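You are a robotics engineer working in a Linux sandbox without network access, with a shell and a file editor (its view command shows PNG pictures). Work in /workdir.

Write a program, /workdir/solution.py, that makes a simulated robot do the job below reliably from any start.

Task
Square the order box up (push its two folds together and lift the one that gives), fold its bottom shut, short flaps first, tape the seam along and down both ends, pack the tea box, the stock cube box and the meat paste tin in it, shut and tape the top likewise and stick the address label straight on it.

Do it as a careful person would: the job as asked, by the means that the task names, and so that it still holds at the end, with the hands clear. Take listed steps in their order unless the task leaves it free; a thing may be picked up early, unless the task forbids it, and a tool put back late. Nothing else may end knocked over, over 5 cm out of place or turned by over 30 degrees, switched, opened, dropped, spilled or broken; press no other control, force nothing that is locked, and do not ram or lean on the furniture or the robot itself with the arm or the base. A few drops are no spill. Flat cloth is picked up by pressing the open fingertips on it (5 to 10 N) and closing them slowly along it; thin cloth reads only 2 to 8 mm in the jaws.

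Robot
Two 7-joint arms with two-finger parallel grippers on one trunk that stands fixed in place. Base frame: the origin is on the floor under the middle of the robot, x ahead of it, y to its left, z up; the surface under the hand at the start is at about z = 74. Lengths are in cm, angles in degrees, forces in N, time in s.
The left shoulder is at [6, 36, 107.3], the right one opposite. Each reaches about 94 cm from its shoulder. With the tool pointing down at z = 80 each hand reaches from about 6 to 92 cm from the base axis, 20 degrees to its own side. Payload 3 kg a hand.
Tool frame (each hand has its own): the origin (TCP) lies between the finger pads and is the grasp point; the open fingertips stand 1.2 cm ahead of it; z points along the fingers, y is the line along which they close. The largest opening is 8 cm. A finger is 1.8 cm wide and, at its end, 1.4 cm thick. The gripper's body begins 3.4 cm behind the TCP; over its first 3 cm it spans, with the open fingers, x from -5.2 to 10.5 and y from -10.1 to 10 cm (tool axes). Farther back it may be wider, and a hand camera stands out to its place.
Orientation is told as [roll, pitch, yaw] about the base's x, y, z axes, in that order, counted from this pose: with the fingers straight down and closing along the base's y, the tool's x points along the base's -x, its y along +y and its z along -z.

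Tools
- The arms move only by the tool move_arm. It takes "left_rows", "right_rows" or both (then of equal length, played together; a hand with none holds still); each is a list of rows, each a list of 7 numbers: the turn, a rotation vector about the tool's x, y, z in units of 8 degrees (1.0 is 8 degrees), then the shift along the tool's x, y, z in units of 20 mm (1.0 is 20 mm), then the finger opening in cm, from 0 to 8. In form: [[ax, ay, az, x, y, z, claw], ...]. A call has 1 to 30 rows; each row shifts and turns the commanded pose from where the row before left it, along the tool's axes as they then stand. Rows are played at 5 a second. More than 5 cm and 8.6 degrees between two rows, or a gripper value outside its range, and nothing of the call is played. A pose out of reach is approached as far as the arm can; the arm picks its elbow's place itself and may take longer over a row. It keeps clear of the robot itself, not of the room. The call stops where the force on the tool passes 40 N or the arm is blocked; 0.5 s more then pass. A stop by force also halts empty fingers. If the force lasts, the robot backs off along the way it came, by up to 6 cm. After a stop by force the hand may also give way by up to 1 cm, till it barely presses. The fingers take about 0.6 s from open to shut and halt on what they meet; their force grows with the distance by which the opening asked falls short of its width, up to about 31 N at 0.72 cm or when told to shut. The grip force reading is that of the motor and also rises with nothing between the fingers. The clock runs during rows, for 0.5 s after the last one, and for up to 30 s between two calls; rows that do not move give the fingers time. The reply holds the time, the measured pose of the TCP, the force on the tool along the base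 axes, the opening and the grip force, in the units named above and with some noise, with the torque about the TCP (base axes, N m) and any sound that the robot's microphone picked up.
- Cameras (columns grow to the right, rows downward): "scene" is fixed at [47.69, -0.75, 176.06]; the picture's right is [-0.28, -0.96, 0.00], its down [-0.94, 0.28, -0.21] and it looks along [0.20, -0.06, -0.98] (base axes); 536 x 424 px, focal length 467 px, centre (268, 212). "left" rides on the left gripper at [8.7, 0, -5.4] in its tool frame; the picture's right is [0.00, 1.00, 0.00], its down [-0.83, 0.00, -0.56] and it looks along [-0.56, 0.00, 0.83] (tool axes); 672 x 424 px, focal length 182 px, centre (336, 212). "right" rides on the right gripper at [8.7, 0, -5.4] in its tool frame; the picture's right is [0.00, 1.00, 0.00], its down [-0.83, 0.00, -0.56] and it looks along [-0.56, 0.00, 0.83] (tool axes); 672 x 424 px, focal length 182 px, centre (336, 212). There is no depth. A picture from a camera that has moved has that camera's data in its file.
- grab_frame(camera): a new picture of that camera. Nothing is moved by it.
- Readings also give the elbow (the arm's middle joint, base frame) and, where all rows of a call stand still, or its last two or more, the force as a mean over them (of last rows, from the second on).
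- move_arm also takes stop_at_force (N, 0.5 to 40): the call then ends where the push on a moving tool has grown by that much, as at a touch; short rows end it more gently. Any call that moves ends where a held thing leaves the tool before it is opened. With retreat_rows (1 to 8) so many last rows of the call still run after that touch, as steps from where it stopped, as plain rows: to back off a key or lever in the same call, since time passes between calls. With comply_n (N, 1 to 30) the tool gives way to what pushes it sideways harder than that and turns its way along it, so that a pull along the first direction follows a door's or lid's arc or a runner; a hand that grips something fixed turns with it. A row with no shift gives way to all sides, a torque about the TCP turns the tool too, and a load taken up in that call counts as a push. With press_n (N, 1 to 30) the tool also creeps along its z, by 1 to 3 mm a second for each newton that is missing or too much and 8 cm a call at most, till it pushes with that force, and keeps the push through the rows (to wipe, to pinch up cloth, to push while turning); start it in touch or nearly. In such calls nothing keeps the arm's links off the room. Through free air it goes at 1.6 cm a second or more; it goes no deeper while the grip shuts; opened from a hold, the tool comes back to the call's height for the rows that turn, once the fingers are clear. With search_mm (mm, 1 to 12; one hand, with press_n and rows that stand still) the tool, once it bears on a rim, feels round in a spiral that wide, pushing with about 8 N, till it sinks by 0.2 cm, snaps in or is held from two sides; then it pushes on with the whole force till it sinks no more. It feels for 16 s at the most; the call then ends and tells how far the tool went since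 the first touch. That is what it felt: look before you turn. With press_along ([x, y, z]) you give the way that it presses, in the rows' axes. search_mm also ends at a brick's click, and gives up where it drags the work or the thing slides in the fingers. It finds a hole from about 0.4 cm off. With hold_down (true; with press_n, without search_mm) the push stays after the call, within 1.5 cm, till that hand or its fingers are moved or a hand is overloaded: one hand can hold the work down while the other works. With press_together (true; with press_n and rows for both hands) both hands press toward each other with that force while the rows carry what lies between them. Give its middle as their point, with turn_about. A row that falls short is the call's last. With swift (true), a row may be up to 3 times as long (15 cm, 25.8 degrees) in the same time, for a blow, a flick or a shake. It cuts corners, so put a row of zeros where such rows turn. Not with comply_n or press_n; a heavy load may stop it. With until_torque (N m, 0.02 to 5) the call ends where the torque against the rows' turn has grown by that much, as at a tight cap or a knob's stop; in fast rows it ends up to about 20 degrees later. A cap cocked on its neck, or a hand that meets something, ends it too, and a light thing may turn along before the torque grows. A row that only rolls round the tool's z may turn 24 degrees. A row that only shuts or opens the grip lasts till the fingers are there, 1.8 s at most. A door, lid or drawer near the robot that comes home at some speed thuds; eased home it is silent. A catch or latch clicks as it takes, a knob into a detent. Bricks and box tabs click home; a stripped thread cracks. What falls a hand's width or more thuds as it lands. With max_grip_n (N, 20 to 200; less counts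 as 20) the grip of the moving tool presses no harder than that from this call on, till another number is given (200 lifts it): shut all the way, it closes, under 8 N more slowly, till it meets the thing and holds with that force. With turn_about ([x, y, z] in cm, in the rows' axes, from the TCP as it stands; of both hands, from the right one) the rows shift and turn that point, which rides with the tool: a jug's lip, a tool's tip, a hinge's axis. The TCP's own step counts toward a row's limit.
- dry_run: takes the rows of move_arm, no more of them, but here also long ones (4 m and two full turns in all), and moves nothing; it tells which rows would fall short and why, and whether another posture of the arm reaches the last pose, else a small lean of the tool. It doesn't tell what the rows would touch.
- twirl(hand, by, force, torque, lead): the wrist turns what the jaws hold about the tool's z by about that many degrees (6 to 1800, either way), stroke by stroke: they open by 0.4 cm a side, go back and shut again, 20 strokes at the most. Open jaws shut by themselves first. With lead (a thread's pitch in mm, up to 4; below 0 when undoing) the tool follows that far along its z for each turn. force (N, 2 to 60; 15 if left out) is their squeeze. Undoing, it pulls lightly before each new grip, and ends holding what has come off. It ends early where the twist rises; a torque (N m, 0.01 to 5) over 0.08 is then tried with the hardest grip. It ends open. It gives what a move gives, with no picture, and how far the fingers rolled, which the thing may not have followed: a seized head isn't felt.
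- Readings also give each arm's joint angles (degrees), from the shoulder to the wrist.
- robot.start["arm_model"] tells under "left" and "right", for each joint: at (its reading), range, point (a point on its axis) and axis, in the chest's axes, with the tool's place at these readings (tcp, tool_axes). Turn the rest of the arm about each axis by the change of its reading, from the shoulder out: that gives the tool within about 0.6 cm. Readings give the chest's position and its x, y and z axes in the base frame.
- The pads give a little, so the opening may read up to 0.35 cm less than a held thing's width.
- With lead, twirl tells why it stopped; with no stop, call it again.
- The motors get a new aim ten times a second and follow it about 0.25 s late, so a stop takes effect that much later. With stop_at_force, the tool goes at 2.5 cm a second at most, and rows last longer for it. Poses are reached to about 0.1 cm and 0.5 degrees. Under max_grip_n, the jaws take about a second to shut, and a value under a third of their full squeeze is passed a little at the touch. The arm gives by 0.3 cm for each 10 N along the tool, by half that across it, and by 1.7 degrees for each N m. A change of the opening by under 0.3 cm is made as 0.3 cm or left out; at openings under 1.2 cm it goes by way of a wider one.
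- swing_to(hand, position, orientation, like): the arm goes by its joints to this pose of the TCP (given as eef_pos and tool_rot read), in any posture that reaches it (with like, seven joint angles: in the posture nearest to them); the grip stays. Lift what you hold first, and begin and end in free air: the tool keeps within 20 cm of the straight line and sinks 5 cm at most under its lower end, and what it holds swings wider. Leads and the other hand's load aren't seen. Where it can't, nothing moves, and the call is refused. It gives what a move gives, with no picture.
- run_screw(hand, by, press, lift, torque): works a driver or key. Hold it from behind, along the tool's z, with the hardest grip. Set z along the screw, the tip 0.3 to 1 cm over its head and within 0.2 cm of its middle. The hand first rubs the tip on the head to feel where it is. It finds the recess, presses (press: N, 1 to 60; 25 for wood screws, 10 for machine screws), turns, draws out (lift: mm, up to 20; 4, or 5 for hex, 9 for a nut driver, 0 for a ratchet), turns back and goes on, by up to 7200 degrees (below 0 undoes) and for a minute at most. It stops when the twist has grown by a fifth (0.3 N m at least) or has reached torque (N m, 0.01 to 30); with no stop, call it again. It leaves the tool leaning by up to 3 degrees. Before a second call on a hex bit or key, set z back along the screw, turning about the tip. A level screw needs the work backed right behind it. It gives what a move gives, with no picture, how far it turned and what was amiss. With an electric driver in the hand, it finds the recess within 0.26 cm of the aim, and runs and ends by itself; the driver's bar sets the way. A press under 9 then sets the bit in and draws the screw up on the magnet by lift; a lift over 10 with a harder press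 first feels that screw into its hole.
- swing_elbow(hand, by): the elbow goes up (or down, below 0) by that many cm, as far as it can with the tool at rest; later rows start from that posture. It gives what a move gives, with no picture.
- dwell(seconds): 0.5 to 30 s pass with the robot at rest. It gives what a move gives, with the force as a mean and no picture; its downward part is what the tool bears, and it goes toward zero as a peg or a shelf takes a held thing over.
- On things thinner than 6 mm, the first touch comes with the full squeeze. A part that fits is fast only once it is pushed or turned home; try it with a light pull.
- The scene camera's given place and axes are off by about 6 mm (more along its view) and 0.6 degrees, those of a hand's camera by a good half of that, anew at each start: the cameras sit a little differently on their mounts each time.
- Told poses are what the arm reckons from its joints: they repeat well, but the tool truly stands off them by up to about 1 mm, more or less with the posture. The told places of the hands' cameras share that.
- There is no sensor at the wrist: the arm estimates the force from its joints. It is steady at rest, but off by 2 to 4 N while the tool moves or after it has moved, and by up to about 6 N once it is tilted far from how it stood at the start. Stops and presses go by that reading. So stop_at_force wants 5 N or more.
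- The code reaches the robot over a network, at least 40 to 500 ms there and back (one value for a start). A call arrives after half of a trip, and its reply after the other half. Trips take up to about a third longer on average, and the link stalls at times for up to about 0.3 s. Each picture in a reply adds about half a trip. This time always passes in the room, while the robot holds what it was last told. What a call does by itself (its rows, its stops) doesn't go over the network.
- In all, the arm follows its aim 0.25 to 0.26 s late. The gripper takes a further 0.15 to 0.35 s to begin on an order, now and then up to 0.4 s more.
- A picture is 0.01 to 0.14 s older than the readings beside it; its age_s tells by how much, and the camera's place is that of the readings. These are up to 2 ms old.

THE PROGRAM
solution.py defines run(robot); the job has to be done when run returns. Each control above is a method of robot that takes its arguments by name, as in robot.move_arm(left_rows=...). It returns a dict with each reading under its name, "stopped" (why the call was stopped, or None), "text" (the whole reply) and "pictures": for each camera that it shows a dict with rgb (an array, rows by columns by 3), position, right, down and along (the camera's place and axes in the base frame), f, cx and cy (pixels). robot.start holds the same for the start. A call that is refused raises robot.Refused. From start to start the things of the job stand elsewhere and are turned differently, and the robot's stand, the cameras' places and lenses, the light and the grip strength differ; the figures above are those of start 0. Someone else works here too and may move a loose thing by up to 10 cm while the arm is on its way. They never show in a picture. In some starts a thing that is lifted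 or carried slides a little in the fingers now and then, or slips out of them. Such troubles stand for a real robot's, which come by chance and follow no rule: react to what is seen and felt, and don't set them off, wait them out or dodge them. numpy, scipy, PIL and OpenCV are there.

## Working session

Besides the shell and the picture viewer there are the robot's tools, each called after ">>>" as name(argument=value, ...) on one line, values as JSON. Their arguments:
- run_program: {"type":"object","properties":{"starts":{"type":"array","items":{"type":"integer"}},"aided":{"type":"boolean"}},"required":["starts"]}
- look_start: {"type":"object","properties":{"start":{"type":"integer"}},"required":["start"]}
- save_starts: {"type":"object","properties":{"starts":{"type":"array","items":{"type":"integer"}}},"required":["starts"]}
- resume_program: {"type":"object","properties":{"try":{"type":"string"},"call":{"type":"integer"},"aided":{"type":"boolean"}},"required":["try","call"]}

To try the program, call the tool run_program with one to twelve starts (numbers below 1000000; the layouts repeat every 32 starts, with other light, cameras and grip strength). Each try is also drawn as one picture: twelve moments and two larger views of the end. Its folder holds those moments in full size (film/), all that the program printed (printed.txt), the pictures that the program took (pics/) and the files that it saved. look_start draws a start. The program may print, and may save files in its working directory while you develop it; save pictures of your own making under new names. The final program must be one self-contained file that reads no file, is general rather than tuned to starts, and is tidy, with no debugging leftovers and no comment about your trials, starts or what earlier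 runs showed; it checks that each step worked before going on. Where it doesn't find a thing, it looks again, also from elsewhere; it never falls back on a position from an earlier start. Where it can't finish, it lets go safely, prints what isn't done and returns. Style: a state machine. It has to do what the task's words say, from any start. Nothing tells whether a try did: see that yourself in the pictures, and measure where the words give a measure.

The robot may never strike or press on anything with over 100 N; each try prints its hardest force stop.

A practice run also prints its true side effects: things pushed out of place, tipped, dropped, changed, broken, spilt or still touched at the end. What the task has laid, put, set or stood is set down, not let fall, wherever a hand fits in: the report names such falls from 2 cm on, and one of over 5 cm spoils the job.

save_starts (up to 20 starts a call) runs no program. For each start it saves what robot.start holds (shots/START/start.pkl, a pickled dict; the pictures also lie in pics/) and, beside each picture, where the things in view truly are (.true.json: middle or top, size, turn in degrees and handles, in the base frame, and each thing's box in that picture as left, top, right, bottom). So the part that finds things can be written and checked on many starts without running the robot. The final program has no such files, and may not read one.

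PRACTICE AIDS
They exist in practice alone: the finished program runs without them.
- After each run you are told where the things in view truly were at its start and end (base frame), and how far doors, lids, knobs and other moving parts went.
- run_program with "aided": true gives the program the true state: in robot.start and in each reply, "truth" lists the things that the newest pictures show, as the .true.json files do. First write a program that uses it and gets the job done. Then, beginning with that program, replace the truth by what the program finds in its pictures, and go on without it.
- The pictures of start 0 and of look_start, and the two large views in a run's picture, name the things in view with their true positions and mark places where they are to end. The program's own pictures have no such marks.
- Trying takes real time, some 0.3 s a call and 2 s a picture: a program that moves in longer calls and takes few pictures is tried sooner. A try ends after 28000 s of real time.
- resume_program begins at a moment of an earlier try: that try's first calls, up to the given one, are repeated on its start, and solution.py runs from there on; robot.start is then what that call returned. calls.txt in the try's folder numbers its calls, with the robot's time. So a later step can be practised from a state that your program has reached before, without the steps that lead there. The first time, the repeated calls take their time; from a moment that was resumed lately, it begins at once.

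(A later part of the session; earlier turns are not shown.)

```bash
cd /workdir; sed -n 1,500p src/c_job.py
```

```text
# --------------------------------------------------------------- clearance

def wrist_of(pose):
    return pose[0] - 20.7 * pose[1][:, 2]


def hand_outline(hand, pose, opening):
    """Points on the outside of a gripper and of the wrist's housing, which faces the elbow."""
    body = product((-2.2, 2.2), np.linspace(-10, 10, 9), (-3.4, -10, -12.5, -15))
    block = product((-5.2,), (-1.5, 1.5), (-4.6, -8))
    camera = product((6, 8, 10.5), (-1.5, 1.5), (-4.6, -7.5))
    fingers = product((-0.9, 0.9), np.outer((-1, 1), (opening / 2, opening / 2 + 1.4)).ravel(), (1.2,))
    gripper = np.vstack([*body, *block, *camera, *fingers, sheet(circle(5), -14), sheet(circle(5), -20)])
    housing = np.vstack([sheet(circle(5.5, 8.8), side) for side in (-5, 2, 9.5)])[:, (0, 2, 1)]
    wrist_axes = axes(pose[1][:, 2], (SHOULDER[hand] - wrist_of(pose)) / 2 + 22 * Z)
    return np.vstack([pose[0] + gripper @ pose[1].T, wrist_of(pose) + housing @ wrist_axes.T])


def footprint(spot, length, width):
    return np.array([spot.point(a * length / 2, b * width / 2, 1) for a, b in product(np.linspace(-1, 1, 5), repeat=2)])


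def clearance(points, spot, blocks):
    """How far the points keep from blocks that stand on the table; below 0 inside one."""
    blocks = np.array(blocks, float)
    local = (np.atleast_2d(points) - spot.centre) @ np.column_stack([spot.along, spot.across, Z])
    excess = np.abs(local[:, None] - sheet(blocks[:, 3:], 0)) - blocks[:, :3] * (0.5, 0.5, 1)
    return np.min(np.linalg.norm(np.maximum(excess, 0), axis=2) + np.minimum(excess.max(axis=2), 0))


def spare_reach(hand, pose):
    """How much farther the arm could stretch."""
    offset = (SHOULDER[hand] - wrist_of(pose)) @ pose[1]
    return 70.5 - np.hypot(offset[2], np.linalg.norm(offset[:2]) - 8.8)


def pointing_down(swing, tilt=0.0):
    """Tool axes with the camera swung round from the robot's side and lowered by tilt."""
    return rot(Z, swing) @ TOOL_DOWN @ rot(Y, -tilt)


# --------------------------------------------------------------------- job

@dataclass(frozen=True)
class Clamp:
    """Both hands' fingertips against opposite walls of the box. They slide if they lean much."""
    spot: Spot      # under the point between the hands
    half: float     # from that point to the walls
    height: float
    rolls: tuple    # of the left and the right hand, from the camera pointing up
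    gap: float = 0.0
    turn: float = 0.0

    TIP = np.array([0.9, 0.0, 1.2])
    LEAN = 12

    def but(self, **changes):
        return replace(self, **changes)

    def poses(self, *gaps):
        across, poses = self.spot.across, {}
        for (hand, side), roll, gap in zip(SIDE.items(), self.rolls, gaps or [self.gap] * 2):
            tool_axes = rot(across, roll + self.turn) @ axes(-side * across * cosd(self.LEAN) - Z * sind(self.LEAN), Z)
            poses[hand] = placing(self.TIP, self.spot.point(0, side * (self.half + gap), self.height), tool_axes)
        return poses


@dataclass(frozen=True)
class Stowage:
    """How one of the goods is held and where it goes on the floor of the box."""
    hand: str           # its camera points to the long wall on its own side
    place: tuple        # the middle of the thing, along and across the box
    overhang: float     # how far that lies from the TCP toward the camera
    grip_height: float  # the TCP above its underside
    tilt: float = 0.0   # of the hand alone, toward its camera
    lean: float = 0.0   # of hand and thing, away from the robot
    spare: float = 0.0  # left under it, so that the fingers keep off its neighbour


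# The hand all but fills the box, and the short flaps sweep its ends when they are
# creased. So the goods go in near the middle, the lowest first.
STOWAGE = {
    'stock cube box': Stowage('right', (-3.8, -0.1), 2.3, 2.1, lean=20.0),
    'meat paste tin': Stowage('right', (1.45, 5.2), -0.7, 3.3, tilt=16.0),
    'tea box': Stowage('left', (2.05, -3.1), -0.45, 3.7, lean=-8.0, spare=0.7),
}

# Where the left hand goes to calibrate its camera (x, y, height, swing, tilt); the right one mirrors it.
SURVEY = [(50, 24, 29, 0, 40), (62, 38, 30, 25, 5), (66, 26, 28, -30, -5), (68, 32, 30, -85, 15), (60, 30, 30, -45, 25),
          (58, 20, 38, 10, 5)]

# Where the hands go to look at the work: x, to either side of the box, height and tilt.
VIEWPOINTS = [(49, 22, 39, 20), (56, 34, 38, 12), (44, 17, 44, 22)]

# The shapes that the box goes through, each with the state that takes it on from there.
STAGES = {'flat': 'square', 'lying': 'stand_on_end', 'open': 'fold_short_flaps', 'short flaps shut': 'fold_long_flaps',
          'long flaps ajar': 'tape', 'shut': 'inspect_tape'}

OPEN_BOX = (2 * HALF_LENGTH, 2 * HALF_WIDTH, WALL + 2 * BOARD + FLAP, 0, 0)
NO_SLIP = np.zeros(3), np.eye(3)

STEPS = ['square the box up', 'fold the bottom shut', 'tape the bottom', 'pack the goods',
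         'fold the top shut', 'tape the top', 'stick the label on']


class Job:
    """The state machine. Each state is a method that returns the next one."""

    VISITS = 7  # to one state, at one stage of the job

    def __init__(self, robot):
        self.arms = Arms(robot)
        self.cameras = Cameras(robot)
        self.box = Spot(65, -8, 0)  # until it has been seen: in front of the robot
        self.table_edge = None
        self.blank = None           # where it lay flat: that much of the table is free
        self.bench = None           # where it is worked on
        self.things = {}
        self.bumps = Counter()      # how often a hand has met something on its way to each
        self.handled = set()        # the things that have been in the jaws
        self.gun_home = None
        self.gun_slip = NO_SLIP     # how the gun has shifted and turned in the jaws
        self.strips = Counter()     # of tape, on each end of the box
        self.upright = False
        self.packed = set()
        self.done = set()

    def run(self, state='calibrate'):
        visits = Counter()
        while state and visits[state, self.end, len(self.packed)] < self.VISITS:
            visits[state, self.end, len(self.packed)] += 1
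            try:
                state = self.step(state)
            except (Setback, self.arms.robot.Refused) as trouble:
                print(f'{state}: {trouble}')
                self.withdraw()
                state = getattr(trouble, 'back_to', None) or state
        missing = [step for step in STEPS if step not in self.done]
        print('Not done: ' + ', '.join(missing) if missing else 'The order is packed, taped and labelled.')

    def step(self, state):
        return getattr(self, state)()

    def withdraw(self):
        """Let go and take the hands up. A state puts down what it carries before it fails."""
        for hand in SIDE:
            self.arms.sync(hand)
            self.arms.grip(hand, min(self.arms.width(hand) + 1.5, 8))
        self.rise(self.deck + 15)

    def rise(self, height, *hands):
        """Lift the hands straight up to at least that height over the table."""
        hands = hands or SIDE
        self.arms.sync(*hands)
        self.arms.shift({hand: max(0, TABLE + height - self.arms.aim[hand][0][2]) * Z for hand in hands})

    # ---- what is where

    @property
    def end(self):
        """The end of the box that is up."""
        return 'top' if self.upright else 'bottom'

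    @property
    def deck(self):
        """The height of that end when it is shut."""
        return 10.64 if self.upright else 18.87

    def seek(self, what, *ways_to_see):
        """Look with both hands, from one viewpoint after another, until one of the ways finds it in the views."""
        for see, (x, aside, up, tilt) in product(ways_to_see, VIEWPOINTS):
            self.arms.cruise([{hand: (np.array([x, self.box.y + side * aside, TABLE + up]), pointing_down(0, tilt))
                               for hand, side in SIDE.items()}], claw=8)
            found = see(self.cameras.look(*SIDE))
            if found:
                return found
        raise Setback(f'the {what} is not to be seen')

    def find_box(self, shape, *others):
        """Look at the box and at what is round it. If it has one of the other shapes, go to the state for that."""
        def see(views):
            for name, spot in self.things.items():
                self.things[name] = see_thing(views, name, near=spot) or spot
            return next(filter(None, (see_box(views, (shape, *others), self.box.yaw + turn, self.deck)
                                      for turn in (0, -60, 60))), None)

        seen, self.box = self.seek('box', see)
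        check(seen == shape, f'the box is not as expected ({seen})', back_to=STAGES[seen])
        return self.box

    def check_box_stayed(self, shape):
        """A last look from where the hands are."""
        found = see_box(self.cameras.look(*SIDE), [shape], self.box.yaw, self.deck)
        check(not found or found[1].distance(self.box) < 1.5, 'the box has been moved')

    def find_thing(self, name):
        """Look for it round its last place, then all over the table."""
        places = [self.things[name], None] if name in self.things else [None]
        self.things[name] = self.seek(name, *[partial(see_thing, name=name, near=near, anyhow=name in self.handled)
                                              for near in places])
        return self.things[name]

    def look_closely(self, hand, name):
        """Whether the thing has stayed where it was seen."""
        before = self.things[name]
        found = see_thing(self.cameras.look(hand), name, near=before, sure=0.45)
        check(found, f'the {name} is not where it was')
        self.things[name] = found
        return found.distance(before) < 1.5

    def room(self, points, *ignored):
        """How far the points keep from the things on the table."""
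        return min((clearance(points, spot, BLOCKS[name]) for name, spot in self.things.items() if name not in ignored),
                   default=np.inf)

    def room_by_box(self, points, *ignored, box=None):
        return min(self.room(points, *ignored), clearance(points, box or self.box, [OPEN_BOX]) - 1)

    # ---- getting to know the table

    def calibrate(self):
        views = []
        for x, y, up, swing, tilt in SURVEY:
            self.arms.travel([{hand: (np.array([x, side * y - 4, TABLE + up]), pointing_down(side * swing, tilt))
                               for hand, side in SIDE.items()}], claw=8)
            views += self.cameras.look(*SIDE)
        self.cameras.calibrate(views)
        self.table_edge = see_table_edge(views)
        return 'survey'

    def survey(self):
        self.blank = self.find_box('flat')
        for name in LOOKS:
            self.find_thing(name)
        return 'square'

    # ---- squaring the box up

    @staticmethod
    def tube_clamp(tube):
        """The two pairs of fingertips stand at an angle, so only a square tube fits between them."""
        return Clamp(tube.moved(-1.2), HALF_LENGTH, 12.0, rolls=(-55, -25))

    @staticmethod
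    def at_folds(blank, rest, shear, squeeze, lift=0.0, roll=None, lean=0.0, shift=0.0):
        """Finger sides at both folds. As the tube opens it slides to rest; sheared far over, it rolls on its edge."""
        spot = blank.toward(rest, ramp(shear, 25, 80))
        u, v = spot.along, spot.across
        if roll is None:
            roll = ramp(shear, 40, 80) * bearing((LENGTH + WIDTH * cosd(shear), WIDTH * sind(shear)))
            lean = max(0, shear - roll - 42)
        left = LENGTH * (v * cosd(roll) + Z * sind(roll))
        right = WIDTH * (-v * cosd(shear - roll) + Z * sind(shear - roll))
        edge = spot.point(0, -shift - (left + right) @ v / 2, BOARD + lift)
        gap = 0.25 * ramp(shear, 2, 90) - squeeze
        steep = shear - roll - lean
        dodge = max(0, 4.3 * sind(steep) - 5.8 * cosd(steep)) / sind(shear - roll)
        return {'left': placing((-0.9, 0, 1.2), edge + left + (gap + dodge) * v, rot(u, -lean) @ axes(-Z, v)),
                'right': placing((-0.9, 0, 1.0), edge + right - gap * v, axes(-Z, -v))}

    def plan_squaring(self, blank):
        """Where to open the blank and where to leave the tube, so that both hands have room and reach."""
        def merit(plan):
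            start, rest = plan
            tube = rest.moved(0, -6.5)
            clamping = self.tube_clamp(tube).but(height=10.7).poses(2, 5)
            opening = [self.at_folds(start, rest, shear, squeeze) for shear, squeeze in ((2, -0.8), (30, 0), (50, 0))]
            rooms = [min(self.room(hand_outline(hand, pose, 4.5)) for hand, pose in clamping.items()),
                     min(self.room(hand_outline('left', poses['left'], 4), *GOODS) for poses in opening)]
            reach = min(spare_reach(hand, poses[hand]) for hand, poses in product(SIDE, (clamping, opening[0])))
            return (sum(min(room - 1.2, 0) for room in rooms) + 0.3 * min(reach - 9, 0)
                    + 0.5 * min(self.room(footprint(tube, TUBE, 32)), 0) - 0.4 * (start is not blank)
                    - 0.03 * start.distance(blank) - 0.08 * rest.distance(start) - 0.04 * abs(rest.yaw - start.yaw))

        def is_free(spot):
            near_edge = [spot.point(-TUBE / 2, across, 1) for across in range(-20, 21, 2)]
            return spot.x > max(54, self.table_edge + 5) and self.room(near_edge) > -0.5

        starts = [blank, *takewhile(is_free, (blank.moved(-back) for back in range(2, 17, 2)))]
        return max(((start, replace(start.moved(0, shift), yaw=start.yaw + turn))
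                    for start, shift, turn in product(starts, range(0, 7, 2), range(-16, 17, 4))), key=merit)

    def slide(self, hand, touch, shift):
        """Put the fingertips down on a thing and draw it along the table."""
        arms = self.arms
        arms.travel([{hand: shifted(touch, 2 * Z)}], step=3)
        unloaded = arms.force(hand)
        arms.go(hand, shifted(touch, -0.4 * Z), step=0.3, stop_at_force=6)
        arms.sync(hand)
        arms.shift({hand: shift}, step=0.6, **arms.pressing(hand, -Z, 7, unloaded))
        self.rise(24, hand)

    def square(self):
        """Push the folds together, lift the one that gives and bend it well past upright."""
        arms, blank = self.arms, self.find_box('flat', 'lying')
        start, rest = self.plan_squaring(blank)
        if start is not blank:
            hand = 'left' if blank.y > 0 else 'right'
            touch = placing((0, 0, 1.2), blank.point(up=2 * BOARD), pointing_down(blank.yaw))
            arms.travel([{hand: shifted(touch, 20 * Z)}], claw=8)
            self.slide(hand, touch, start.centre - blank.centre)
            return 'square'
        hands = partial(self.at_folds, blank, rest)
        arms.travel([hands(2, 0, 22), hands(2, 2, 15)], claw=4)
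        self.check_box_stayed('flat')

        # Coming down inside the folds and moving out nudges aside what lies too near them.
        arms.travel([hands(2, 2, 5)])
        check(arms.move([hands(2, 2, 1), hands(2, -0.8, 1), hands(2, -0.8)], step=0.5, stop_at_force=12),
              'the fingers met something on their way to the folds')
        unloaded = arms.squeeze(blank.across)
        arms.move([hands(2, 0.4), hands(7, 0.4), hands(7, 0.9)], step=0.2)
        check(arms.squeeze(blank.across) - unloaded > 6, 'the fingers found no folds to push')
        shears = [10, 14, 17, 21, *np.linspace(25, 131, 19)]
        check(arms.move([hands(shear, np.interp(shear, (7, 25), (0.9, 0.4))) for shear in shears], step=0.8),
              'the blank jammed')
        arms.move([hands(120, 0.4), hands(110, 0.4), hands(103, 0.4, roll=30, lean=31, shift=1),
                   hands(98, 0.4, roll=20, lean=36, shift=2), hands(92, 0.4, roll=10, lean=30, shift=3),
                   hands(86, 0.4, roll=4, lean=20, shift=3), hands(80, 0.4, roll=0, lean=10, shift=3)], step=1.2)
        arms.move([hands(80, -2, roll=0, lean=10, shift=3), hands(80, -3, 3, roll=0, shift=3)], step=0.5)
        arms.shift({'left': 14 * Z, 'right': 2 * Z - 3 * rest.across})
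        self.rise(26)
        self.box = rest.moved(0, -6.5)
        return 'stand_on_end'

    def benches(self):
        """Places for the box, about where the blank lay."""
        xs = np.unique(np.maximum(np.arange(60, 68), self.table_edge + 8))
        return [Spot(x, y, -12) for x, y in product(xs, np.arange(min(self.blank.y - 12, -8), max(self.blank.y + 12, -6)))]

    def choose_bench(self):
        """The roomiest of them that is far enough out for the right arm to tape the near end."""
        def merit(spot):
            room = min(self.room(spot.centre) - 17.5, self.room(spot.centre, *GOODS, 'tape gun') - 21)
            return min(room, 0) + 0.1 * min(room, 4) - 0.05 * abs(spot.y + 8) - 0.1 * abs(spot.x - 62)

        return max((spot for spot in self.benches() if np.linalg.norm((spot.centre - SHOULDER['right'])[:2]) > 61.5), key=merit)

    def tighten(self, clamp, unloaded):
        """Close both hands on the box until they hold it."""
        while True:
            self.arms.move([clamp.poses()], step=0.4)
            missing = 11 - (self.arms.squeeze(clamp.spot.across) - unloaded)
            if missing < 1.5:
                return clamp
            clamp = clamp.but(gap=clamp.gap - min(missing / 35, 0.3))
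            check(clamp.gap > -1.4, 'the hands found no box between them')

    def quarter_turn(self, clamp, unloaded, spot, height):
        """Lift the box, turn its near side up, set it down and let go. Returns the open clamp."""
        arms = self.arms
        way = [clamp.but(spot=clamp.spot.toward(spot, turn / 90), height=22, turn=turn) for turn in range(0, 91, 15)]
        turned = arms.move([held.poses() for held in way], step=1.5)
        above, clamp = (way[-1], way[-1].but(height=height + 0.1)) if turned else (way[0], clamp)
        arms.move([above.poses(), clamp.but(height=clamp.height + 3).poses()], step=1.5)
        held = arms.squeeze(spot.across) - unloaded > 3
        arms.move([clamp.poses(), clamp.poses(), clamp.poses(2, 2)], step=0.4)
        check(turned and held, 'the box was not turned')
        return clamp.but(gap=2)

    def leave(self, clamp):
        self.arms.move([clamp.but(height=clamp.height + 6, gap=3).poses(), clamp.but(height=34, gap=8).poses()])

    def stand_on_end(self):
        """Clamp the tube between the hands and stand it up with its bottom flaps on top."""
        arms, tube = self.arms, self.find_box('lying', 'flat', 'open')
        self.bench = self.choose_bench()
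        clamp = self.tube_clamp(tube)
        hold, low = clamp.height, clamp.but(height=clamp.height - 1.3)
        arms.travel([clamp.but(height=29).poses(3, 6)], claw=4.5)
        check(arms.move([low.poses(2, 5)], step=2), 'a hand met something beside the tube')
        unloaded = arms.squeeze(tube.across)
        arms.move([low.poses(0.3, 2), clamp.but(height=hold - 0.4).poses(0, 0.8), clamp.poses(-0.2, -0.2)], step=0.4)
        clamp = self.tighten(clamp.but(height=hold + 0.3, gap=-0.4), unloaded)
        clamp = self.tighten(clamp.but(height=hold + 1.5), unloaded)
        spot = Spot(self.bench.x + hold - HALF_WIDTH, self.bench.y, 0)
        self.leave(self.quarter_turn(clamp, unloaded, spot, TUBE / 2 + clamp.spot.distance(tube)))
        self.box = replace(self.bench, yaw=-90)
        return 'fold_short_flaps'

    # ---- folding an end shut

    def slide_box(self, goal, *shapes):
        """Look at the box. Unless it stands at the goal, take it by a long flap and slide it there."""
        arms, start = self.arms, self.find_box(*shapes)
        if start.distance(goal) < 2.5 and abs(start.yaw - goal.yaw) < 6:
            return start

        def pinch(share, up=0.0):
            spot = start.toward(goal, share)
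            return (spot.point(0, -(WIDTH + BOARD) / 2, self.deck + FLAP - 2.3 + up),
                    pointing_down(spot.yaw + (180 if min(start.yaw, goal.yaw) < -55 else 0)))

        arms.travel([{'right': pinch(0, 8)}], claw=5)
        check(arms.go('right', pinch(0), step=2), 'the hand came down on the box')
        check(0.15 < arms.grip('right', 0, max_grip_n=200) < 0.8, 'the jaws missed the flap')
        check(arms.go('right', *map(pinch, np.linspace(0, 1, 13)[1:]), step=1.5), 'the box met something')
        arms.grip('right', 4)
        arms.go('right', pinch(1, 8))
        arms.travel([{'right': pinch(0.3, 12)}])
        self.box = goal
        box = self.find_box(*shapes)
        check(box.distance(goal) < 3 and abs(box.yaw - goal.yaw) < 7, 'the box did not follow the hand')
        return box

    def fold_short_flaps(self):
        """Bend both short flaps far into the box, so that they spring back only to level."""
        arms, hinge = self.arms, self.deck - 0.62
        if self.upright:
            box = self.slide_box(replace(self.bench, yaw=-38), 'open', 'short flaps shut')
        else:
            box = self.find_box('open', 'lying', 'short flaps shut')
            self.done.add('square the box up')

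        def hands(angle, radius, gap=0.0, up=0.0):
            poses = {}
            for hand, side in SIDE.items():
                out = -side * box.along
                aside = side * box.across if box.yaw > -55 else -box.across
                tool_axes = rot(np.cross(Z, out), -15 * ramp(angle, 50, 0)) @ axes(-Z, aside * cosd(28) + out * sind(28))
                inner = -np.sign(tool_axes[:, 1] @ out)
                tip = (0.9 * ramp(angle, 70, 100), inner * (5.4 - 1.4 * ramp(angle, 70, 100)), 1.2)
                flap, face = Z * cosd(angle) - out * sind(angle), out * cosd(angle) + Z * sind(angle)
                point = box.point(up=hinge + up) + LENGTH / 2 * out + 2 * aside + radius * flap + (BOARD + gap) * face
                poses[hand] = placing(tip, point, tool_axes)
            return poses

        def fold(angles):
            return [hands(angle, np.interp(angle, (0, 90, 128, 135), (7, 5, 4, 3.8))) for angle in angles]

        arms.travel([hands(0, 7, 1.8, 5)], claw=8)
        check(arms.move([hands(0, 7, 1.8)], step=0.5, stop_at_force=10), 'a finger came down on a flap')
        check(arms.move(fold(range(0, 121, 10)), step=1) or arms.move(fold((105, 120)), step=0.5, stop_at_force=14),
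              'the short flaps jammed')
        for angle in range(130, 171, 10):
            if not arms.move(fold((angle - 5, angle)), step=0.4, stop_at_force=14):
                break
        arms.move([dict(arms.aim)] * 10)
        arms.move([hands(back, 4.2) for back in range(angle - 20, 69, -10)], step=1)
        self.rise(self.deck + 14)
        return 'fold_long_flaps'

    def on_long_flap(self, hand, angle, gap=0.0, up=0.0):
        """The fingertips against the outside of the long flap on the hand's own side."""
        out = SIDE[hand] * self.box.across
        flap, face = Z * cosd(angle) - out * sind(angle), out * cosd(angle) + Z * sind(angle)
        point = (self.box.point(0, SIDE[hand] * WIDTH / 2, self.deck - 0.27 + up)
                 + max(3.75, 6 - angle / 40) * flap + (BOARD + gap) * face)
        return placing((np.interp(angle, (55, 75), (-0.9, 0.9)), 0, 1.2), point, rot(np.cross(Z, out), 25) @ axes(-Z, out))

    def fold_long_flaps(self):
        arms = self.arms
        self.slide_box(self.bench, 'short flaps shut', 'open', 'long flaps ajar')

        def hands(angle, gap=0.0, up=0.0):
            return {hand: self.on_long_flap(hand, angle, gap, up) for hand in SIDE}

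        arms.travel([hands(0, 3, 8)], claw=5)
        arms.move([hands(0, 1.5)], step=2)
        if not arms.move([hands(angle) for angle in range(0, 61, 10)], step=1, stop_at_force=15):
            arms.move([hands(0, 1.5), hands(0, 3, 10)], step=2)
            self.fold_over_short_flap()
        arms.move([hands(angle) for angle in (70, 80, 90, 98)], step=1)
        arms.move([hands(angle) for angle in range(80, 19, -10)], step=1)
        arms.move([hands(20, 3, 10)])
        return 'tape'

    def fold_over_short_flap(self):
        """Where the goods kept the near short flap from being creased flat, it blocks the long ones.

        The left hand lays its fingers on it and steadies the box while the right hand starts its flap.
        """
        arms, box, flap = self.arms, self.box, self.on_long_flap

        def holding(back, up, lean=58):
            return placing((0.9, 0, -1.3), box.point(-HALF_LENGTH - back, 0, self.deck - 0.3 + up),
                           rot(box.across, -lean) @ axes(-Z, -box.along))

        arms.travel([{'left': holding(4, 16, 20)}, {'left': holding(1, 8)}, {'left': holding(0, 4)}], claw=3)
        unloaded = arms.force('left')
        arms.go('left', holding(0, -0.3), step=0.5, stop_at_force=14)
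        arms.bear_down('left', 18, unloaded)
        arms.go('right', flap('right', 0, 1.5), step=2)
        check(arms.go('right', *[flap('right', angle) for angle in range(0, 61, 10)], step=1, stop_at_force=20),
              'the right long flap jammed')
        arms.go('left', holding(0, 1), holding(5, 3), holding(6, 16, 20), step=2)
        arms.travel([{'left': flap('left', 0, 8, 12)}, {'left': flap('left', 0, 3, 8)}], claw=5)
        arms.go('left', flap('left', 0, 1.5), step=2)
        check(arms.move([{'left': flap('left', angle), 'right': flap('right', 60 + angle / 6)} for angle in range(0, 61, 10)],
                        step=1, stop_at_force=20), 'the left long flap jammed')

    # ---- taping

    def tape(self):
        self.find_thing('tape gun')
        self.find_box('long flaps ajar', 'short flaps shut', 'shut')
        self.done.add(f'fold the {self.end} shut')
        self.lay_strip()
```

```bash
cd /workdir; sed -n 500,1010p src/c_job.py
```

```text
        self.lay_strip()
        return 'inspect_tape'

    def inspect_tape(self):
        box = self.find_box('shut', 'long flaps ajar')
        views = self.cameras.look(*SIDE)
        self.arms.cruise([{'left': (box.point(-HALF_LENGTH - 13, 5, self.deck + up), pointing_down(box.yaw, 25))}
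                          for up in (17, 10)])
        views += self.cameras.look('left')
        self.rise(self.deck + 17, 'left')
        if see_tape(views, box, self.deck):
            self.done.add(f'tape the {self.end}')
        elif self.strips[self.end] < 3:
            self.lay_strip()
            raise Setback('the seam needed another strip of tape')
        return 'tidy_gun'

    def tidy_gun(self):
        """See that the tape gun lies where it was taken from."""
        gun, home = self.find_thing('tape gun'), self.gun_home
        if not home or not gun.fallen and gun.distance(home) < 2 and abs(wrap(gun.yaw - home.yaw)) < 10:
            self.gun_home = None
            return 'label' if self.upright else 'turn_upright'
        self.take_gun()
        try:
            if gun.fallen:
                self.present_gun()
        finally:
            self.return_gun()
        return 'tidy_gun'

    def lay_strip(self):
        if self.box.distance(self.bench) > 3.5 or abs(self.box.yaw - self.bench.yaw) > 10:
            self.draw_box_back()
            raise Setback('the box had to be slid back to its place')
        self.take_gun()
        try:
            self.present_gun()
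            self.hold_flaps()
            self.start_tape()
            self.run_tape()
            self.strips[self.end] += 1
        finally:
            self.return_gun()
        self.rise(self.deck + 12, 'left')

    def on_flaps(self, box, up):
        return placing((0.9, 0, 1.2), box.point(-9, 0, self.deck + up), rot(box.across, -12) @ axes(-Z, -box.along))

    def hold_flaps(self):
        """The left hand holds both long flaps down near the robot's end."""
        self.arms.travel([{'left': self.on_flaps(self.box, 10)}], claw=8)
        unloaded = self.arms.force('left')
        check(self.arms.go('left', self.on_flaps(self.box, -0.2), step=1) and self.arms.bear_down('left', 22, unloaded),
              'the long flaps could not be held down')

    def draw_box_back(self):
        self.hold_flaps()
        depth = self.arms.aim['left'][0][2] - self.on_flaps(self.box, 0)[0][2]
        self.arms.go('left', *[self.on_flaps(self.box.toward(self.bench, share), depth) for share in (0.25, 0.5, 0.75, 1)],
                     step=0.6, turn=2)
        self.box = self.bench

    def hold_edge(self):
        """The left hand moves out of the gun's way and holds the box by its left edge."""
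        arms, box = self.arms, self.box

        def pose(across, up):
            return placing((-0.9, 0, 1.2), box.point(2, across, self.deck + up),
                           axes(-box.across * sind(55) - Z * cosd(55), Z))

        position, tool_axes = arms.aim['left']
        aside = position + 8 * Z + 24 * box.across
        arms.go('left', (position + 5 * Z, tool_axes), (aside, axes(-Z, -box.along)), step=3)
        arms.travel([{'left': p} for p in ((aside, axes(-Z, -box.across)), pose(15, 4), pose(7.6, 1.2))], claw=6)
        unloaded = arms.force('left')
        arms.go('left', pose(7.6, -0.2), step=0.4)
        arms.bear_down('left', 20, unloaded)

    def gun_grip(self, gun, up=0.0):
        shift, turn = self.gun_slip
        return placing(shift, gun.point(up=HANDLE_HEIGHT + up), axes(-Z, -gun.along) @ turn.T)

    @property
    def roller(self):
        shift, turn = self.gun_slip
        return shift + turn @ ROLLER

    def gun_pose(self, along, up, tilt=0.0, across=0.0, twist=0.0):
        """The roller at that place from the middle of the box's upper end, the gun tilted toward the robot.

        With twist, the hand rolls on against the handle and so urges the roller toward the robot.
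        """
        box = self.box
        position, tool_axes = placing(self.roller, box.point(along, across, self.deck + up),
                                      rot(box.across, -tilt) @ axes(box.across, Z) @ self.gun_slip[1].T)
        return position, rot(box.across, twist) @ tool_axes

    def allow_for_creep(self, length):
        """The gun has slid that far out of the jaws."""
        shift, turn = self.gun_slip
        self.gun_slip = shift - length * turn @ X, turn

    def holds_gun(self):
        return abs(self.arms.width('right') - HANDLE_WIDTH) < 0.4

    def take_gun(self):
        arms, self.gun_slip = self.arms, NO_SLIP
        for up, back in ((22, 6), (12, 2)):
            gun = self.things['tape gun']
            above = gun.point(-back, 0, HANDLE_HEIGHT + up)
            arms.travel([{'right': (above, pointing_down(gun.yaw * share))} for share in ((0.5, 1) if up > 12 else (1,))],
                        claw=8)
            self.look_closely('right', 'tape gun')
        gun = self.things['tape gun']
        if gun.fallen:
            self.gun_slip = -PLATE_OVERHANG * X, np.eye(3)
        arms.travel([{'right': self.gun_grip(gun, 6)}], claw=5)
        check(arms.go('right', self.gun_grip(gun), step=0.5, stop_at_force=10), 'the hand came down on the tape gun')
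        arms.grip('right', 0, max_grip_n=200)
        check(self.holds_gun(), 'the jaws missed the tape gun')
        self.handled.add('tape gun')
        self.gun_home = self.gun_home or gun
        arms.go('right', *self.gun_way(gun)[:-1], step=2.5)

    def gun_way(self, gun):
        """From the gun's place on the table to where it hangs beside the box."""
        return ([self.gun_grip(replace(gun, yaw=yaw), 18) for yaw in (gun.yaw, gun.yaw / 2)]
                + [(self.box.point(4, -28, 29), axes(self.box.across, Z))])

    def present_gun(self):
        """Hang the gun beyond the far end. Its weight can turn it in the jaws, so the left hand looks how it sits."""
        arms, gun = self.arms, self.things['tape gun']
        check(self.holds_gun(), 'the tape gun slipped from the jaws')
        arms.travel([{'right': self.gun_way(gun)[-1]}], step=2.5, turn=6)
        if gun.fallen:
            self.right_gun(turn_over=True)
        else:
            arms.travel([{'right': self.gun_pose(16.5, -2, 0, -15)}], step=2.5, turn=6)
        for last in (False, True):
            arms.travel([{'right': self.gun_pose(16.5, -2)}], step=2.5, turn=6)
            arms.travel([{'left': (self.box.point(-6, 4, self.deck + 29), pointing_down(self.box.yaw, 45))}])
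            self.gun_slip = see_gun_slip(self.cameras.look('left'), arms.pose('right')) or self.gun_slip
            check(self.gun_slip[0][0] > -2.5, 'the tape gun has slid down in the jaws')
            if last or self.gun_slip[1][0, 2] < sind(6):
                return
            self.right_gun()

    def right_gun(self, turn_over=False):
        """Hang the gun to the left of the box, where the left fingertips push it back into line with the jaws."""
        arms, box, shift = self.arms, self.box, self.gun_slip[0]
        hanging = box.point(0, 19, 36), axes(box.across, Z)
        high = shifted(hanging, (self.deck - 7) * Z)
        aside = box.point(0, 42, 36), pointing_down(box.yaw)

        def pushing(gap):
            return placing((0, 0, 1.2), hanging[0] + hanging[1] @ (shift + (-9, 0, 2.5 + gap)), axes(-box.across, Z))

        arms.travel([{'left': aside}, {'left': pushing(13)}], claw=1)
        self.rise(self.deck + 29, 'right')
        arms.travel([{'right': high}, {'right': hanging}], step=2.5)
        arms.go('left', pushing(6), step=2.5)
        arms.go('left', pushing(0), step=0.5, stop_at_force=10)
        arms.travel([{'left': pushing(13)}, {'left': aside}])
        self.gun_slip = shift, np.eye(3)
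        if turn_over:
            self.turn_gun_over(hanging)
            arms.travel([{'left': aside}])
        arms.travel([{'right': high}, {'right': self.gun_pose(16.5, 11.5)}], step=2.5)

    def turn_gun_over(self, hanging):
        """The left hand takes the end of the handle and turns the hanging gun half round; the right one takes it back."""
        arms, box = self.arms, self.box

        def at_end(up, swing=-90, across=0.0):
            return hanging[0] + (10 - PLATE_OVERHANG + up) * Z + across * box.across, pointing_down(box.yaw + swing)

        def hand_over(giver, taker):
            check(abs(arms.grip(taker, 0, max_grip_n=200) - HANDLE_WIDTH) < 0.4, 'the jaws missed the tape gun')
            arms.grip(giver, 6)

        arms.travel([{'left': at_end(6, across=14)}, {'left': at_end(6)}], claw=6)
        check(arms.go('left', at_end(0), step=0.5, stop_at_force=10), 'the hand came down on the tape gun')
        hand_over('right', 'left')
        arms.go('right', shifted(hanging, -14 * box.across), step=2)
        arms.go('left', at_end(0, 0), at_end(0, 90), turn=5)
        hanging = shifted(hanging, -PLATE_OVERHANG * Z)
        arms.go('right', shifted(hanging, -14 * box.across), shifted(hanging, -5 * box.across), hanging, step=1.5)
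        hand_over('left', 'right')
        arms.go('left', at_end(6, 90), at_end(6, 90, 14), step=2)
        self.gun_slip = NO_SLIP

    def roll(self, *points, **options):
        """Take the roller through points as gun_pose has them. Returns whether tape was heard coming off the roll."""
        self.arms.go('right', *[self.gun_pose(*point) for point in points], pivot=self.roller, **options)
        check(self.arms.width('right') > 1, 'the tape gun slipped from the jaws')
        return 'rip' in self.arms.heard

    def start_tape(self):
        """Press the tape onto the far end and roll it up to the edge.

        The gun pries a weak grip open, but the grip stiffens the farther the handle twists in it.
        """
        wall, tilt = HALF_LENGTH + ROLLER_RADIUS - 1.1, 7
        for twist in np.interp(self.arms.grip_force('right'), (20, 28), (13, 0)) + np.array([0, 5, 10]):
            self.roll((15, -1, tilt), (15, -TAIL, tilt), step=1.5, turn=4)
            taken = self.roll((wall, -TAIL, tilt), (wall, -TAIL, tilt, 0, twist), (wall, 2.4 - TAIL, tilt, 0, twist),
                              step=0.4, turn=3)
            self.allow_for_creep(0.04 * twist)
            if taken:
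                self.roll((wall, -0.4, tilt, 0, twist), (wall, -0.4, tilt), step=0.4, turn=3)
                self.roll((wall, 1.0, tilt), (wall, 1.6, tilt), (11.3, 1.9, 10), step=0.3)
                return
            self.roll((wall, 2.4 - TAIL, tilt), (15, 2.4 - TAIL, tilt), step=0.5, turn=3)
        self.roll((15.5, 0), (15.5, 0, 0, -15), step=2)
        raise Setback('the tape did not take on the far end')

    def run_tape(self):
        """Roll the tape along the seam and down the near end, and cut it."""
        arms, box, roll = self.arms, self.box, self.roll

        def roller_at():
            position, tool_axes = arms.aim['right']
            offset = position + tool_axes @ self.roller - box.point(up=self.deck)
            return offset @ box.along, offset[2]

        level = ROLLER_RADIUS - 0.2
        roll((11.3, 1.6, 10))
        arms.bear_down('right', 9, arms.force('right'))
        self.allow_for_creep(roller_at()[1] - level)
        roll((7.5, level, 16), step=0.5)
        self.hold_edge()
        roll((-10, level, 18), step=0.7)
        roll((-11, level, 40), (-11.5, level - 0.25, 60), (-12.2, level - 0.35, 78), step=0.4, turn=5)
        roll((-13.5, 0.5, 78), (-14, -0.3, 78), (-14, -0.9, 78), step=0.3)
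        roll(*[(-14, -0.9, 78)] * 7, **arms.pressing('right', box.along, 5, arms.force('right')))
        arms.sync('right')
        wall = min(roller_at()[0], -11.5)
        roll((wall + 0.1, -1.5, 78), (wall + 0.25, -TAIL, 78), step=0.5)
        # In a weak grip the gun sags, and so forces the jaws a little apart.
        for tilt in (46, 41, 37, 33):
            sag = min(np.degrees((arms.width('right') - HANDLE_WIDTH) / FINGER_WIDTH), 10)
            roll((wall, -TAIL, tilt, 0, -sag), step=0.5, turn=3)
            if 'snap' in arms.heard:
                break
        roll((wall - 5, -TAIL, tilt), step=1)
        roll((wall - 5, 0, tilt), (wall - 5, 0, 10, -24), step=2.5, turn=6)

    def return_gun(self):
        arms = self.arms
        if arms.width('right') > 1:
            way = self.gun_way(self.gun_home)
            if not arms.go('right', *way[::-1], step=2.5, turn=6) and arms.width('right') > 1:
                arms.swing('right', way[0])
            arms.sync('right')
            arms.go('right', self.gun_grip(self.gun_home, 1.5), step=1.5)
            arms.go('right', self.gun_grip(self.gun_home, -0.2), step=0.3, stop_at_force=7)
            self.things['tape gun'] = self.gun_home
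        arms.grip('right', 5)
        self.rise(24, 'right')

    # ---- packing

    def packing_spot(self, bench=None):
        """In line with the right arm, the open box leaves room for its wrist between the flaps."""
        bench = bench or self.bench
        return replace(bench, yaw=bearing(bench.centre - SHOULDER['right']) - 10)

    def turn_upright(self):
        """Clamp the box by its long walls and turn it over, resting it on its end half way."""
        arms, box = self.arms, self.find_box('shut')
        first_hold, last_hold, off_centre = 13.2, 9.0, 3.0
        clamp = Clamp(box.moved(-off_centre), HALF_WIDTH, first_hold, rolls=(-35, -35), gap=2)
        arms.travel([clamp.but(height=28, gap=5).poses()], claw=4.5)
        check(arms.move([clamp.poses()], step=2), 'a hand met something beside the box')
        unloaded = arms.squeeze(box.across)
        clamp = self.tighten(clamp.but(gap=-0.4), unloaded)
        clamp = self.quarter_turn(clamp, unloaded, self.bench, HALF_LENGTH + off_centre)

        clamp = clamp.but(spot=self.bench.moved(self.deck - first_hold - last_hold), height=HALF_LENGTH + off_centre,
                          rolls=(-90, -90))
        arms.travel([clamp.but(turn=turn).poses() for turn in (75, 0)])
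        unloaded = arms.squeeze(box.across)
        clamp = self.tighten(clamp.but(turn=0, gap=-0.4), unloaded)
        self.leave(self.quarter_turn(clamp, unloaded, self.packing_spot().moved(off_centre), last_hold))
        self.box, self.upright = self.packing_spot(), True
        return 'pack'

    def pack(self):
        name = next(name for name in STOWAGE if name not in self.packed)
        self.slide_box(self.packing_spot(), 'open')
        self.find_thing(name)
        if self.make_room(name):
            return 'pack'
        self.carry(name, *self.pick(name))
        self.packed.add(name)
        del self.things[name]
        if len(self.packed) < len(STOWAGE):
            return 'pack'
        self.done.add('pack the goods')
        self.bench = self.choose_bench()
        return 'fold_short_flaps'

    def grips(self, name, spot, margin=0.4, ignored=(), box=None):
        """The ways to take one of the goods from that spot, the best first, as (swing, pose)."""
        stowage = STOWAGE[name]
        easy = bearing(spot.centre - SHOULDER[stowage.hand]) - 30 * SIDE[stowage.hand]
        ways = []
        for turn in range(0, 360, 20 if stowage.tilt else 180):
            swing = easy + wrap(spot.yaw + turn - easy)
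            pose = (spot.point(up=stowage.grip_height) + stowage.overhang * heading(swing),
                    pointing_down(swing, stowage.tilt))
            if abs(swing - easy) < 125 and spare_reach(stowage.hand, pose) > margin + 0.5:
                outline = hand_outline(stowage.hand, pose, min(8, GOODS[name][1] + 2.4))
                room = self.room_by_box(outline, name, *ignored, box=box) - min(self.bumps[name] // 2, 2)
                if room > margin:
                    ways.append((abs(swing - easy) / 100 - min(room, 2), swing, pose))
        return [way[1:] for way in sorted(ways, key=lambda way: way[0])]

    def make_room(self, name):
        """If the hand cannot take the thing or stow it, move the box, or else the thing. Returns whether it did."""
        def can_take(box, margin):
            return self.grips(name, self.things[name], margin, box=box)

        def can_stow(box, margin):
            return spare_reach(STOWAGE[name].hand, self.stowed(name, box)) > margin

        def is_free(box):
            return all(self.room(footprint(self.box.toward(box, share), *OPEN_BOX[:2])) > 1 for share in (0.5, 1))

        if can_take(self.box, 0.4) and can_stow(self.box, 2):
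            return False
        boxes = [box for box in map(self.packing_spot, self.benches())
                 if box.distance(self.box) > 3 and can_stow(box, 4) and is_free(box)]
        boxes = [box for box in boxes if can_take(box, 1.2)] or ([] if can_stow(self.box, 2) else boxes)
        if boxes:
            self.bench = replace(min(boxes, key=self.box.distance), yaw=self.bench.yaw)
        elif can_take(self.box, 0.4):
            return False
        else:
            self.drag(name)
        return True

    def choose_drag(self, name):
        """The shortest slide that lets the hand take the thing; if need be one that shoves other goods."""
        spot = self.things[name]
        corners = footprint(spot, *GOODS[name][:2])
        shifts = sorted((np.array([dx, dy, 0.0]) for dx, dy in product(range(-16, 17, 2), repeat=2)), key=np.linalg.norm)
        for (shoved, margin), shift in product(product(((), GOODS), (1.5, 0.7)), shifts[1:]):
            goal = Spot(spot.x + shift[0], spot.y + shift[1], spot.yaw)
            if goal.x >= min(spot.x, self.table_edge + 6) and self.grips(name, goal, margin, shoved):
                rooms = [self.room_by_box(corners + share * shift, name, *shoved) for share in np.linspace(0, 1, 6)]
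                if min(rooms) > min(rooms[0], 1) - 0.1:
                    return shift
        raise Setback(f'there is no room to take the {name}')

    def drag(self, name):
        """Slide one of the goods, with the fingertips on its top, to where the hand can take it."""
        arms, hand, spot, size = self.arms, STOWAGE[name].hand, self.things[name], GOODS[name]
        shift = self.choose_drag(name)
        ahead = bearing(spot.centre - SHOULDER[hand])
        top = spot.point(up=size[2]) + unit(shift) * 1.2 + spot.along * (unit(shift) @ spot.along) * (size[0] - size[1]) / 2

        def room(pose):
            return min(3, spare_reach(hand, pose), *(self.room_by_box(hand_outline(hand, shifted(pose, share * shift), 1), name)
                                                     for share in (0, 0.5, 1)))

        pose = max((placing((0.9, 0, 1.2), top, rot(heading(ahead + 90), -10) @ pointing_down(ahead - SIDE[hand] * turn))
                    for turn in range(-90, 91, 15)), key=room)
        check(room(pose) > -0.5, f'there is no room to slide the {name}')
        arms.travel([{hand: shifted(pose, 22 * Z - 8 * heading(ahead))}, {hand: shifted(pose, 22 * Z)}], claw=1)
        arms.raise_elbow(hand)
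        self.slide(hand, pose, shift)

    def holds(self, name):
        return abs(self.arms.width(STOWAGE[name].hand) - GOODS[name][1] + 0.1) < 0.4

    def pick(self, name):
        """Take hold of one of the goods. Returns how, as grips does."""
        arms, hand = self.arms, STOWAGE[name].hand
        ways = self.grips(name, self.things[name])
        check(ways, f'there is no room to take the {name}')
        swing, pose = ways[0]
        arms.travel([{hand: (pose[0] + 26 * Z - 6 * X, pointing_down(swing / 2))}, {hand: shifted(pose, 20 * Z)}])
        arms.raise_elbow(hand)
        arms.travel([{hand: shifted(pose, 11 * Z)}])
        check(self.look_closely(hand, name), f'the {name} has been moved')
        ways = self.grips(name, self.things[name], margin=-0.3)
        check(ways, f'there is no room to take the {name}')
        swing, pose = min(ways, key=lambda way: np.linalg.norm(turn_between(pose[1], way[1][1])))
        arms.travel([{hand: shifted(pose, 4 * Z)}], claw=min(8, GOODS[name][1] + 2.4))
        if not arms.go(hand, pose, step=0.5, stop_at_force=8):
            self.bumps[name] += 1
            raise Setback(f'the hand met something on its way to the {name}')
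        arms.grip(hand, 0, max_grip_n=20)
        self.handled.add(name)
        check(self.holds(name), f'the jaws missed the {name}')
        return swing, pose

    @staticmethod
    def stowed(name, box):
        """The pose that sets the thing on the floor of the box, on the lower edge of the side that it leans to."""
        stowage = STOWAGE[name]
        side, lean = SIDE[stowage.hand], rot(box.across, stowage.lean)
        edge = np.sign(stowage.lean) * GOODS[name][1] / 2 * box.along
        return (box.point(*stowage.place, 2 * BOARD + stowage.spare) + edge
                - lean @ (edge + stowage.overhang * side * box.across - stowage.grip_height * Z),
                lean @ pointing_down(box.yaw - 90 * side, stowage.tilt))

    def carry(self, name, swing, start):
        """Take the thing over the box and stow it; failing that, put it back."""
        arms, box, stowage = self.arms, self.box, STOWAGE[name]
        hand, goal = stowage.hand, self.stowed(name, box)
        final_swing = box.yaw - 90 * SIDE[hand]
        entry = box.point(0.65 * (goal[0] - box.centre) @ box.along, (goal[0] - box.centre) @ box.across, 25), goal[1]
        way = [shifted(start, 8 * Z), shifted(start, (TABLE + 25 - start[0][2]) * Z - 3 * X),
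               (sheet([(start[0] + entry[0])[:2] / 2], TABLE + 26)[0], pointing_down((swing + final_swing) / 2, stowage.tilt)),
               entry]
        arms.go(hand, way[0], step=2)
        check(self.holds(name), f'the {name} slipped from the jaws')
        try:
            arms.travel([{hand: pose} for pose in way[1:]], step=3)
            self.stow(name, entry, goal)
        except Setback:
            self.rise(25, hand)
            if self.holds(name):
                arms.go(hand, *way[-2::-1], step=3)
                arms.go(hand, start, step=0.5, stop_at_force=8)
            raise

    def stow(self, name, entry, goal):
        arms, box, stowage = self.arms, self.box, STOWAGE[name]
        hand = stowage.hand
        check(self.holds(name), f'the {name} slipped from the jaws')
        outward = -np.sign(stowage.lean) * box.along if stowage.lean else box.across
        check(arms.go(hand, shifted(entry, -14 * Z), shifted(goal, 4 * Z), step=0.5, stop_at_force=8),
              f'the {name} met the box on its way in')
        # If it lands on a neighbour, it is tried a little farther out.
        for out in (0.4, 0.8):
            if arms.go(hand, shifted(goal, out * outward + 3 * Z), shifted(goal, out * outward + 1.2 * Z),
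                       step=0.3, stop_at_force=6):
                arms.go(hand, shifted(goal, (out - 0.4) * outward), step=0.3, stop_at_force=6)
                break
        check(arms.reading['stopped'] or arms.pose(hand)[0][2] < goal[0][2] + 0.8, f'the {name} did not get to the floor of the box')
        arms.grip(hand, GOODS[name][1] + 0.9 + max(stowage.lean, 0) / 12)
        arms.go(hand, shifted(goal, 4 * Z), shifted(entry, -14 * Z), entry, step=1.5)
        if not see_thing(self.cameras.look(hand), name, 2 * BOARD, near=box, sure=0.3):
            print(f'the {name} is not seen in the box')

    # ---- labelling

    def label_spot(self):
        return self.box.moved(0, 4.3)

    def label(self):
        """Pinch the end that stands out of the feeder and lay the label down, far end first."""
        arms = self.arms
        self.find_box('shut')

        def pose(spot, along, up, pitch, ahead):
            """The point that far ahead of the TCP goes to the place given."""
            return placing((0, 0, ahead), spot.point(along, 0, up),
                           axes(spot.along * cosd(pitch) - Z * sind(pitch), spot.across))

        label = self.seek('label', lambda views: see_label(views, self.things['label feeder'].moved(-3), FEEDER_HEIGHT))
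        arms.travel([{'left': pose(label, -3.8, 13, 50, 9)}], claw=5)
        label = see_label(self.cameras.look('left'), label, FEEDER_HEIGHT)
        check(label, 'the label is not where it was')
        check(arms.go('left', pose(label, -3.8, 7.8, 50, 5), pose(label, -3.8, 7.8, 50, 1.2), step=0.5, stop_at_force=8),
              'the hand met something at the feeder')
        arms.go('left', pose(label, -3.1, 8.2, 50, 1.2), pose(label, -3.1, 9.3, 50, 1.2), step=0.3)
        arms.go('left', pose(label, -1.9, 7.65, 50, 3.3), step=0.2, claw=2.5)
        arms.grip('left', 0, max_grip_n=200)
        check(arms.go('left', pose(label, -1.9, 11, 50, 3.3), step=0.4)
              and arms.go('left', pose(label, -6, self.deck + 11, 50, 3.3), step=1), 'the label slipped from the jaws')

        flap = self.label_spot()
        arms.travel([{'left': pose(flap, 6.6, self.deck + 4, 45, 10.9)}], step=3)
        arms.go('left', pose(flap, 6.6, self.deck + 2, 45, 10.9), pose(flap, 6.6, self.deck + 0.8, 45, 10.9),
                pose(flap, 2.2, self.deck + 1.6, 50, 7.1), pose(flap, -1.6, self.deck + 0.15, 60, 3.3), step=0.4)
        arms.grip('left', 2.5)
        arms.go('left', pose(flap, -1.6, self.deck + 0.15, 60, 7.5), step=0.4)
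        arms.go('left', pose(flap, -1.6, self.deck + 8, 60, 7.5))
        return 'smooth_label'

    def find_label_on_box(self):
        self.find_box('shut')
        label = see_label(self.cameras.look(*SIDE), self.label_spot(), self.deck)
        check(label, 'the label is not on the box', back_to='label')
        return label

    def smooth_label(self):
        """Rub the label on from its middle outward, by spreading the fingertips on it."""
        arms, label = self.arms, self.find_label_on_box()
        for across in (0.9, -0.9, 2.7, -2.7):
            touch = placing((0, 0, 1.2), label.point(0, across, self.deck), pointing_down(label.yaw - 90))
            arms.travel([{'left': shifted(touch, 1.5 * Z)}])
            arms.grip('left', 0.3)
            unloaded = arms.force('left')
            arms.go('left', shifted(touch, -0.3 * Z), step=0.4)
            arms.bear_down('left', 12, unloaded)
            arms.grip('left', 8)
            arms.go('left', shifted(touch, 1.5 * Z))
        if abs(self.find_label_on_box().yaw - self.box.yaw) < 10:
            self.done.add('stick the label on')
        return None


def run(robot):
    Job(robot).run()
```

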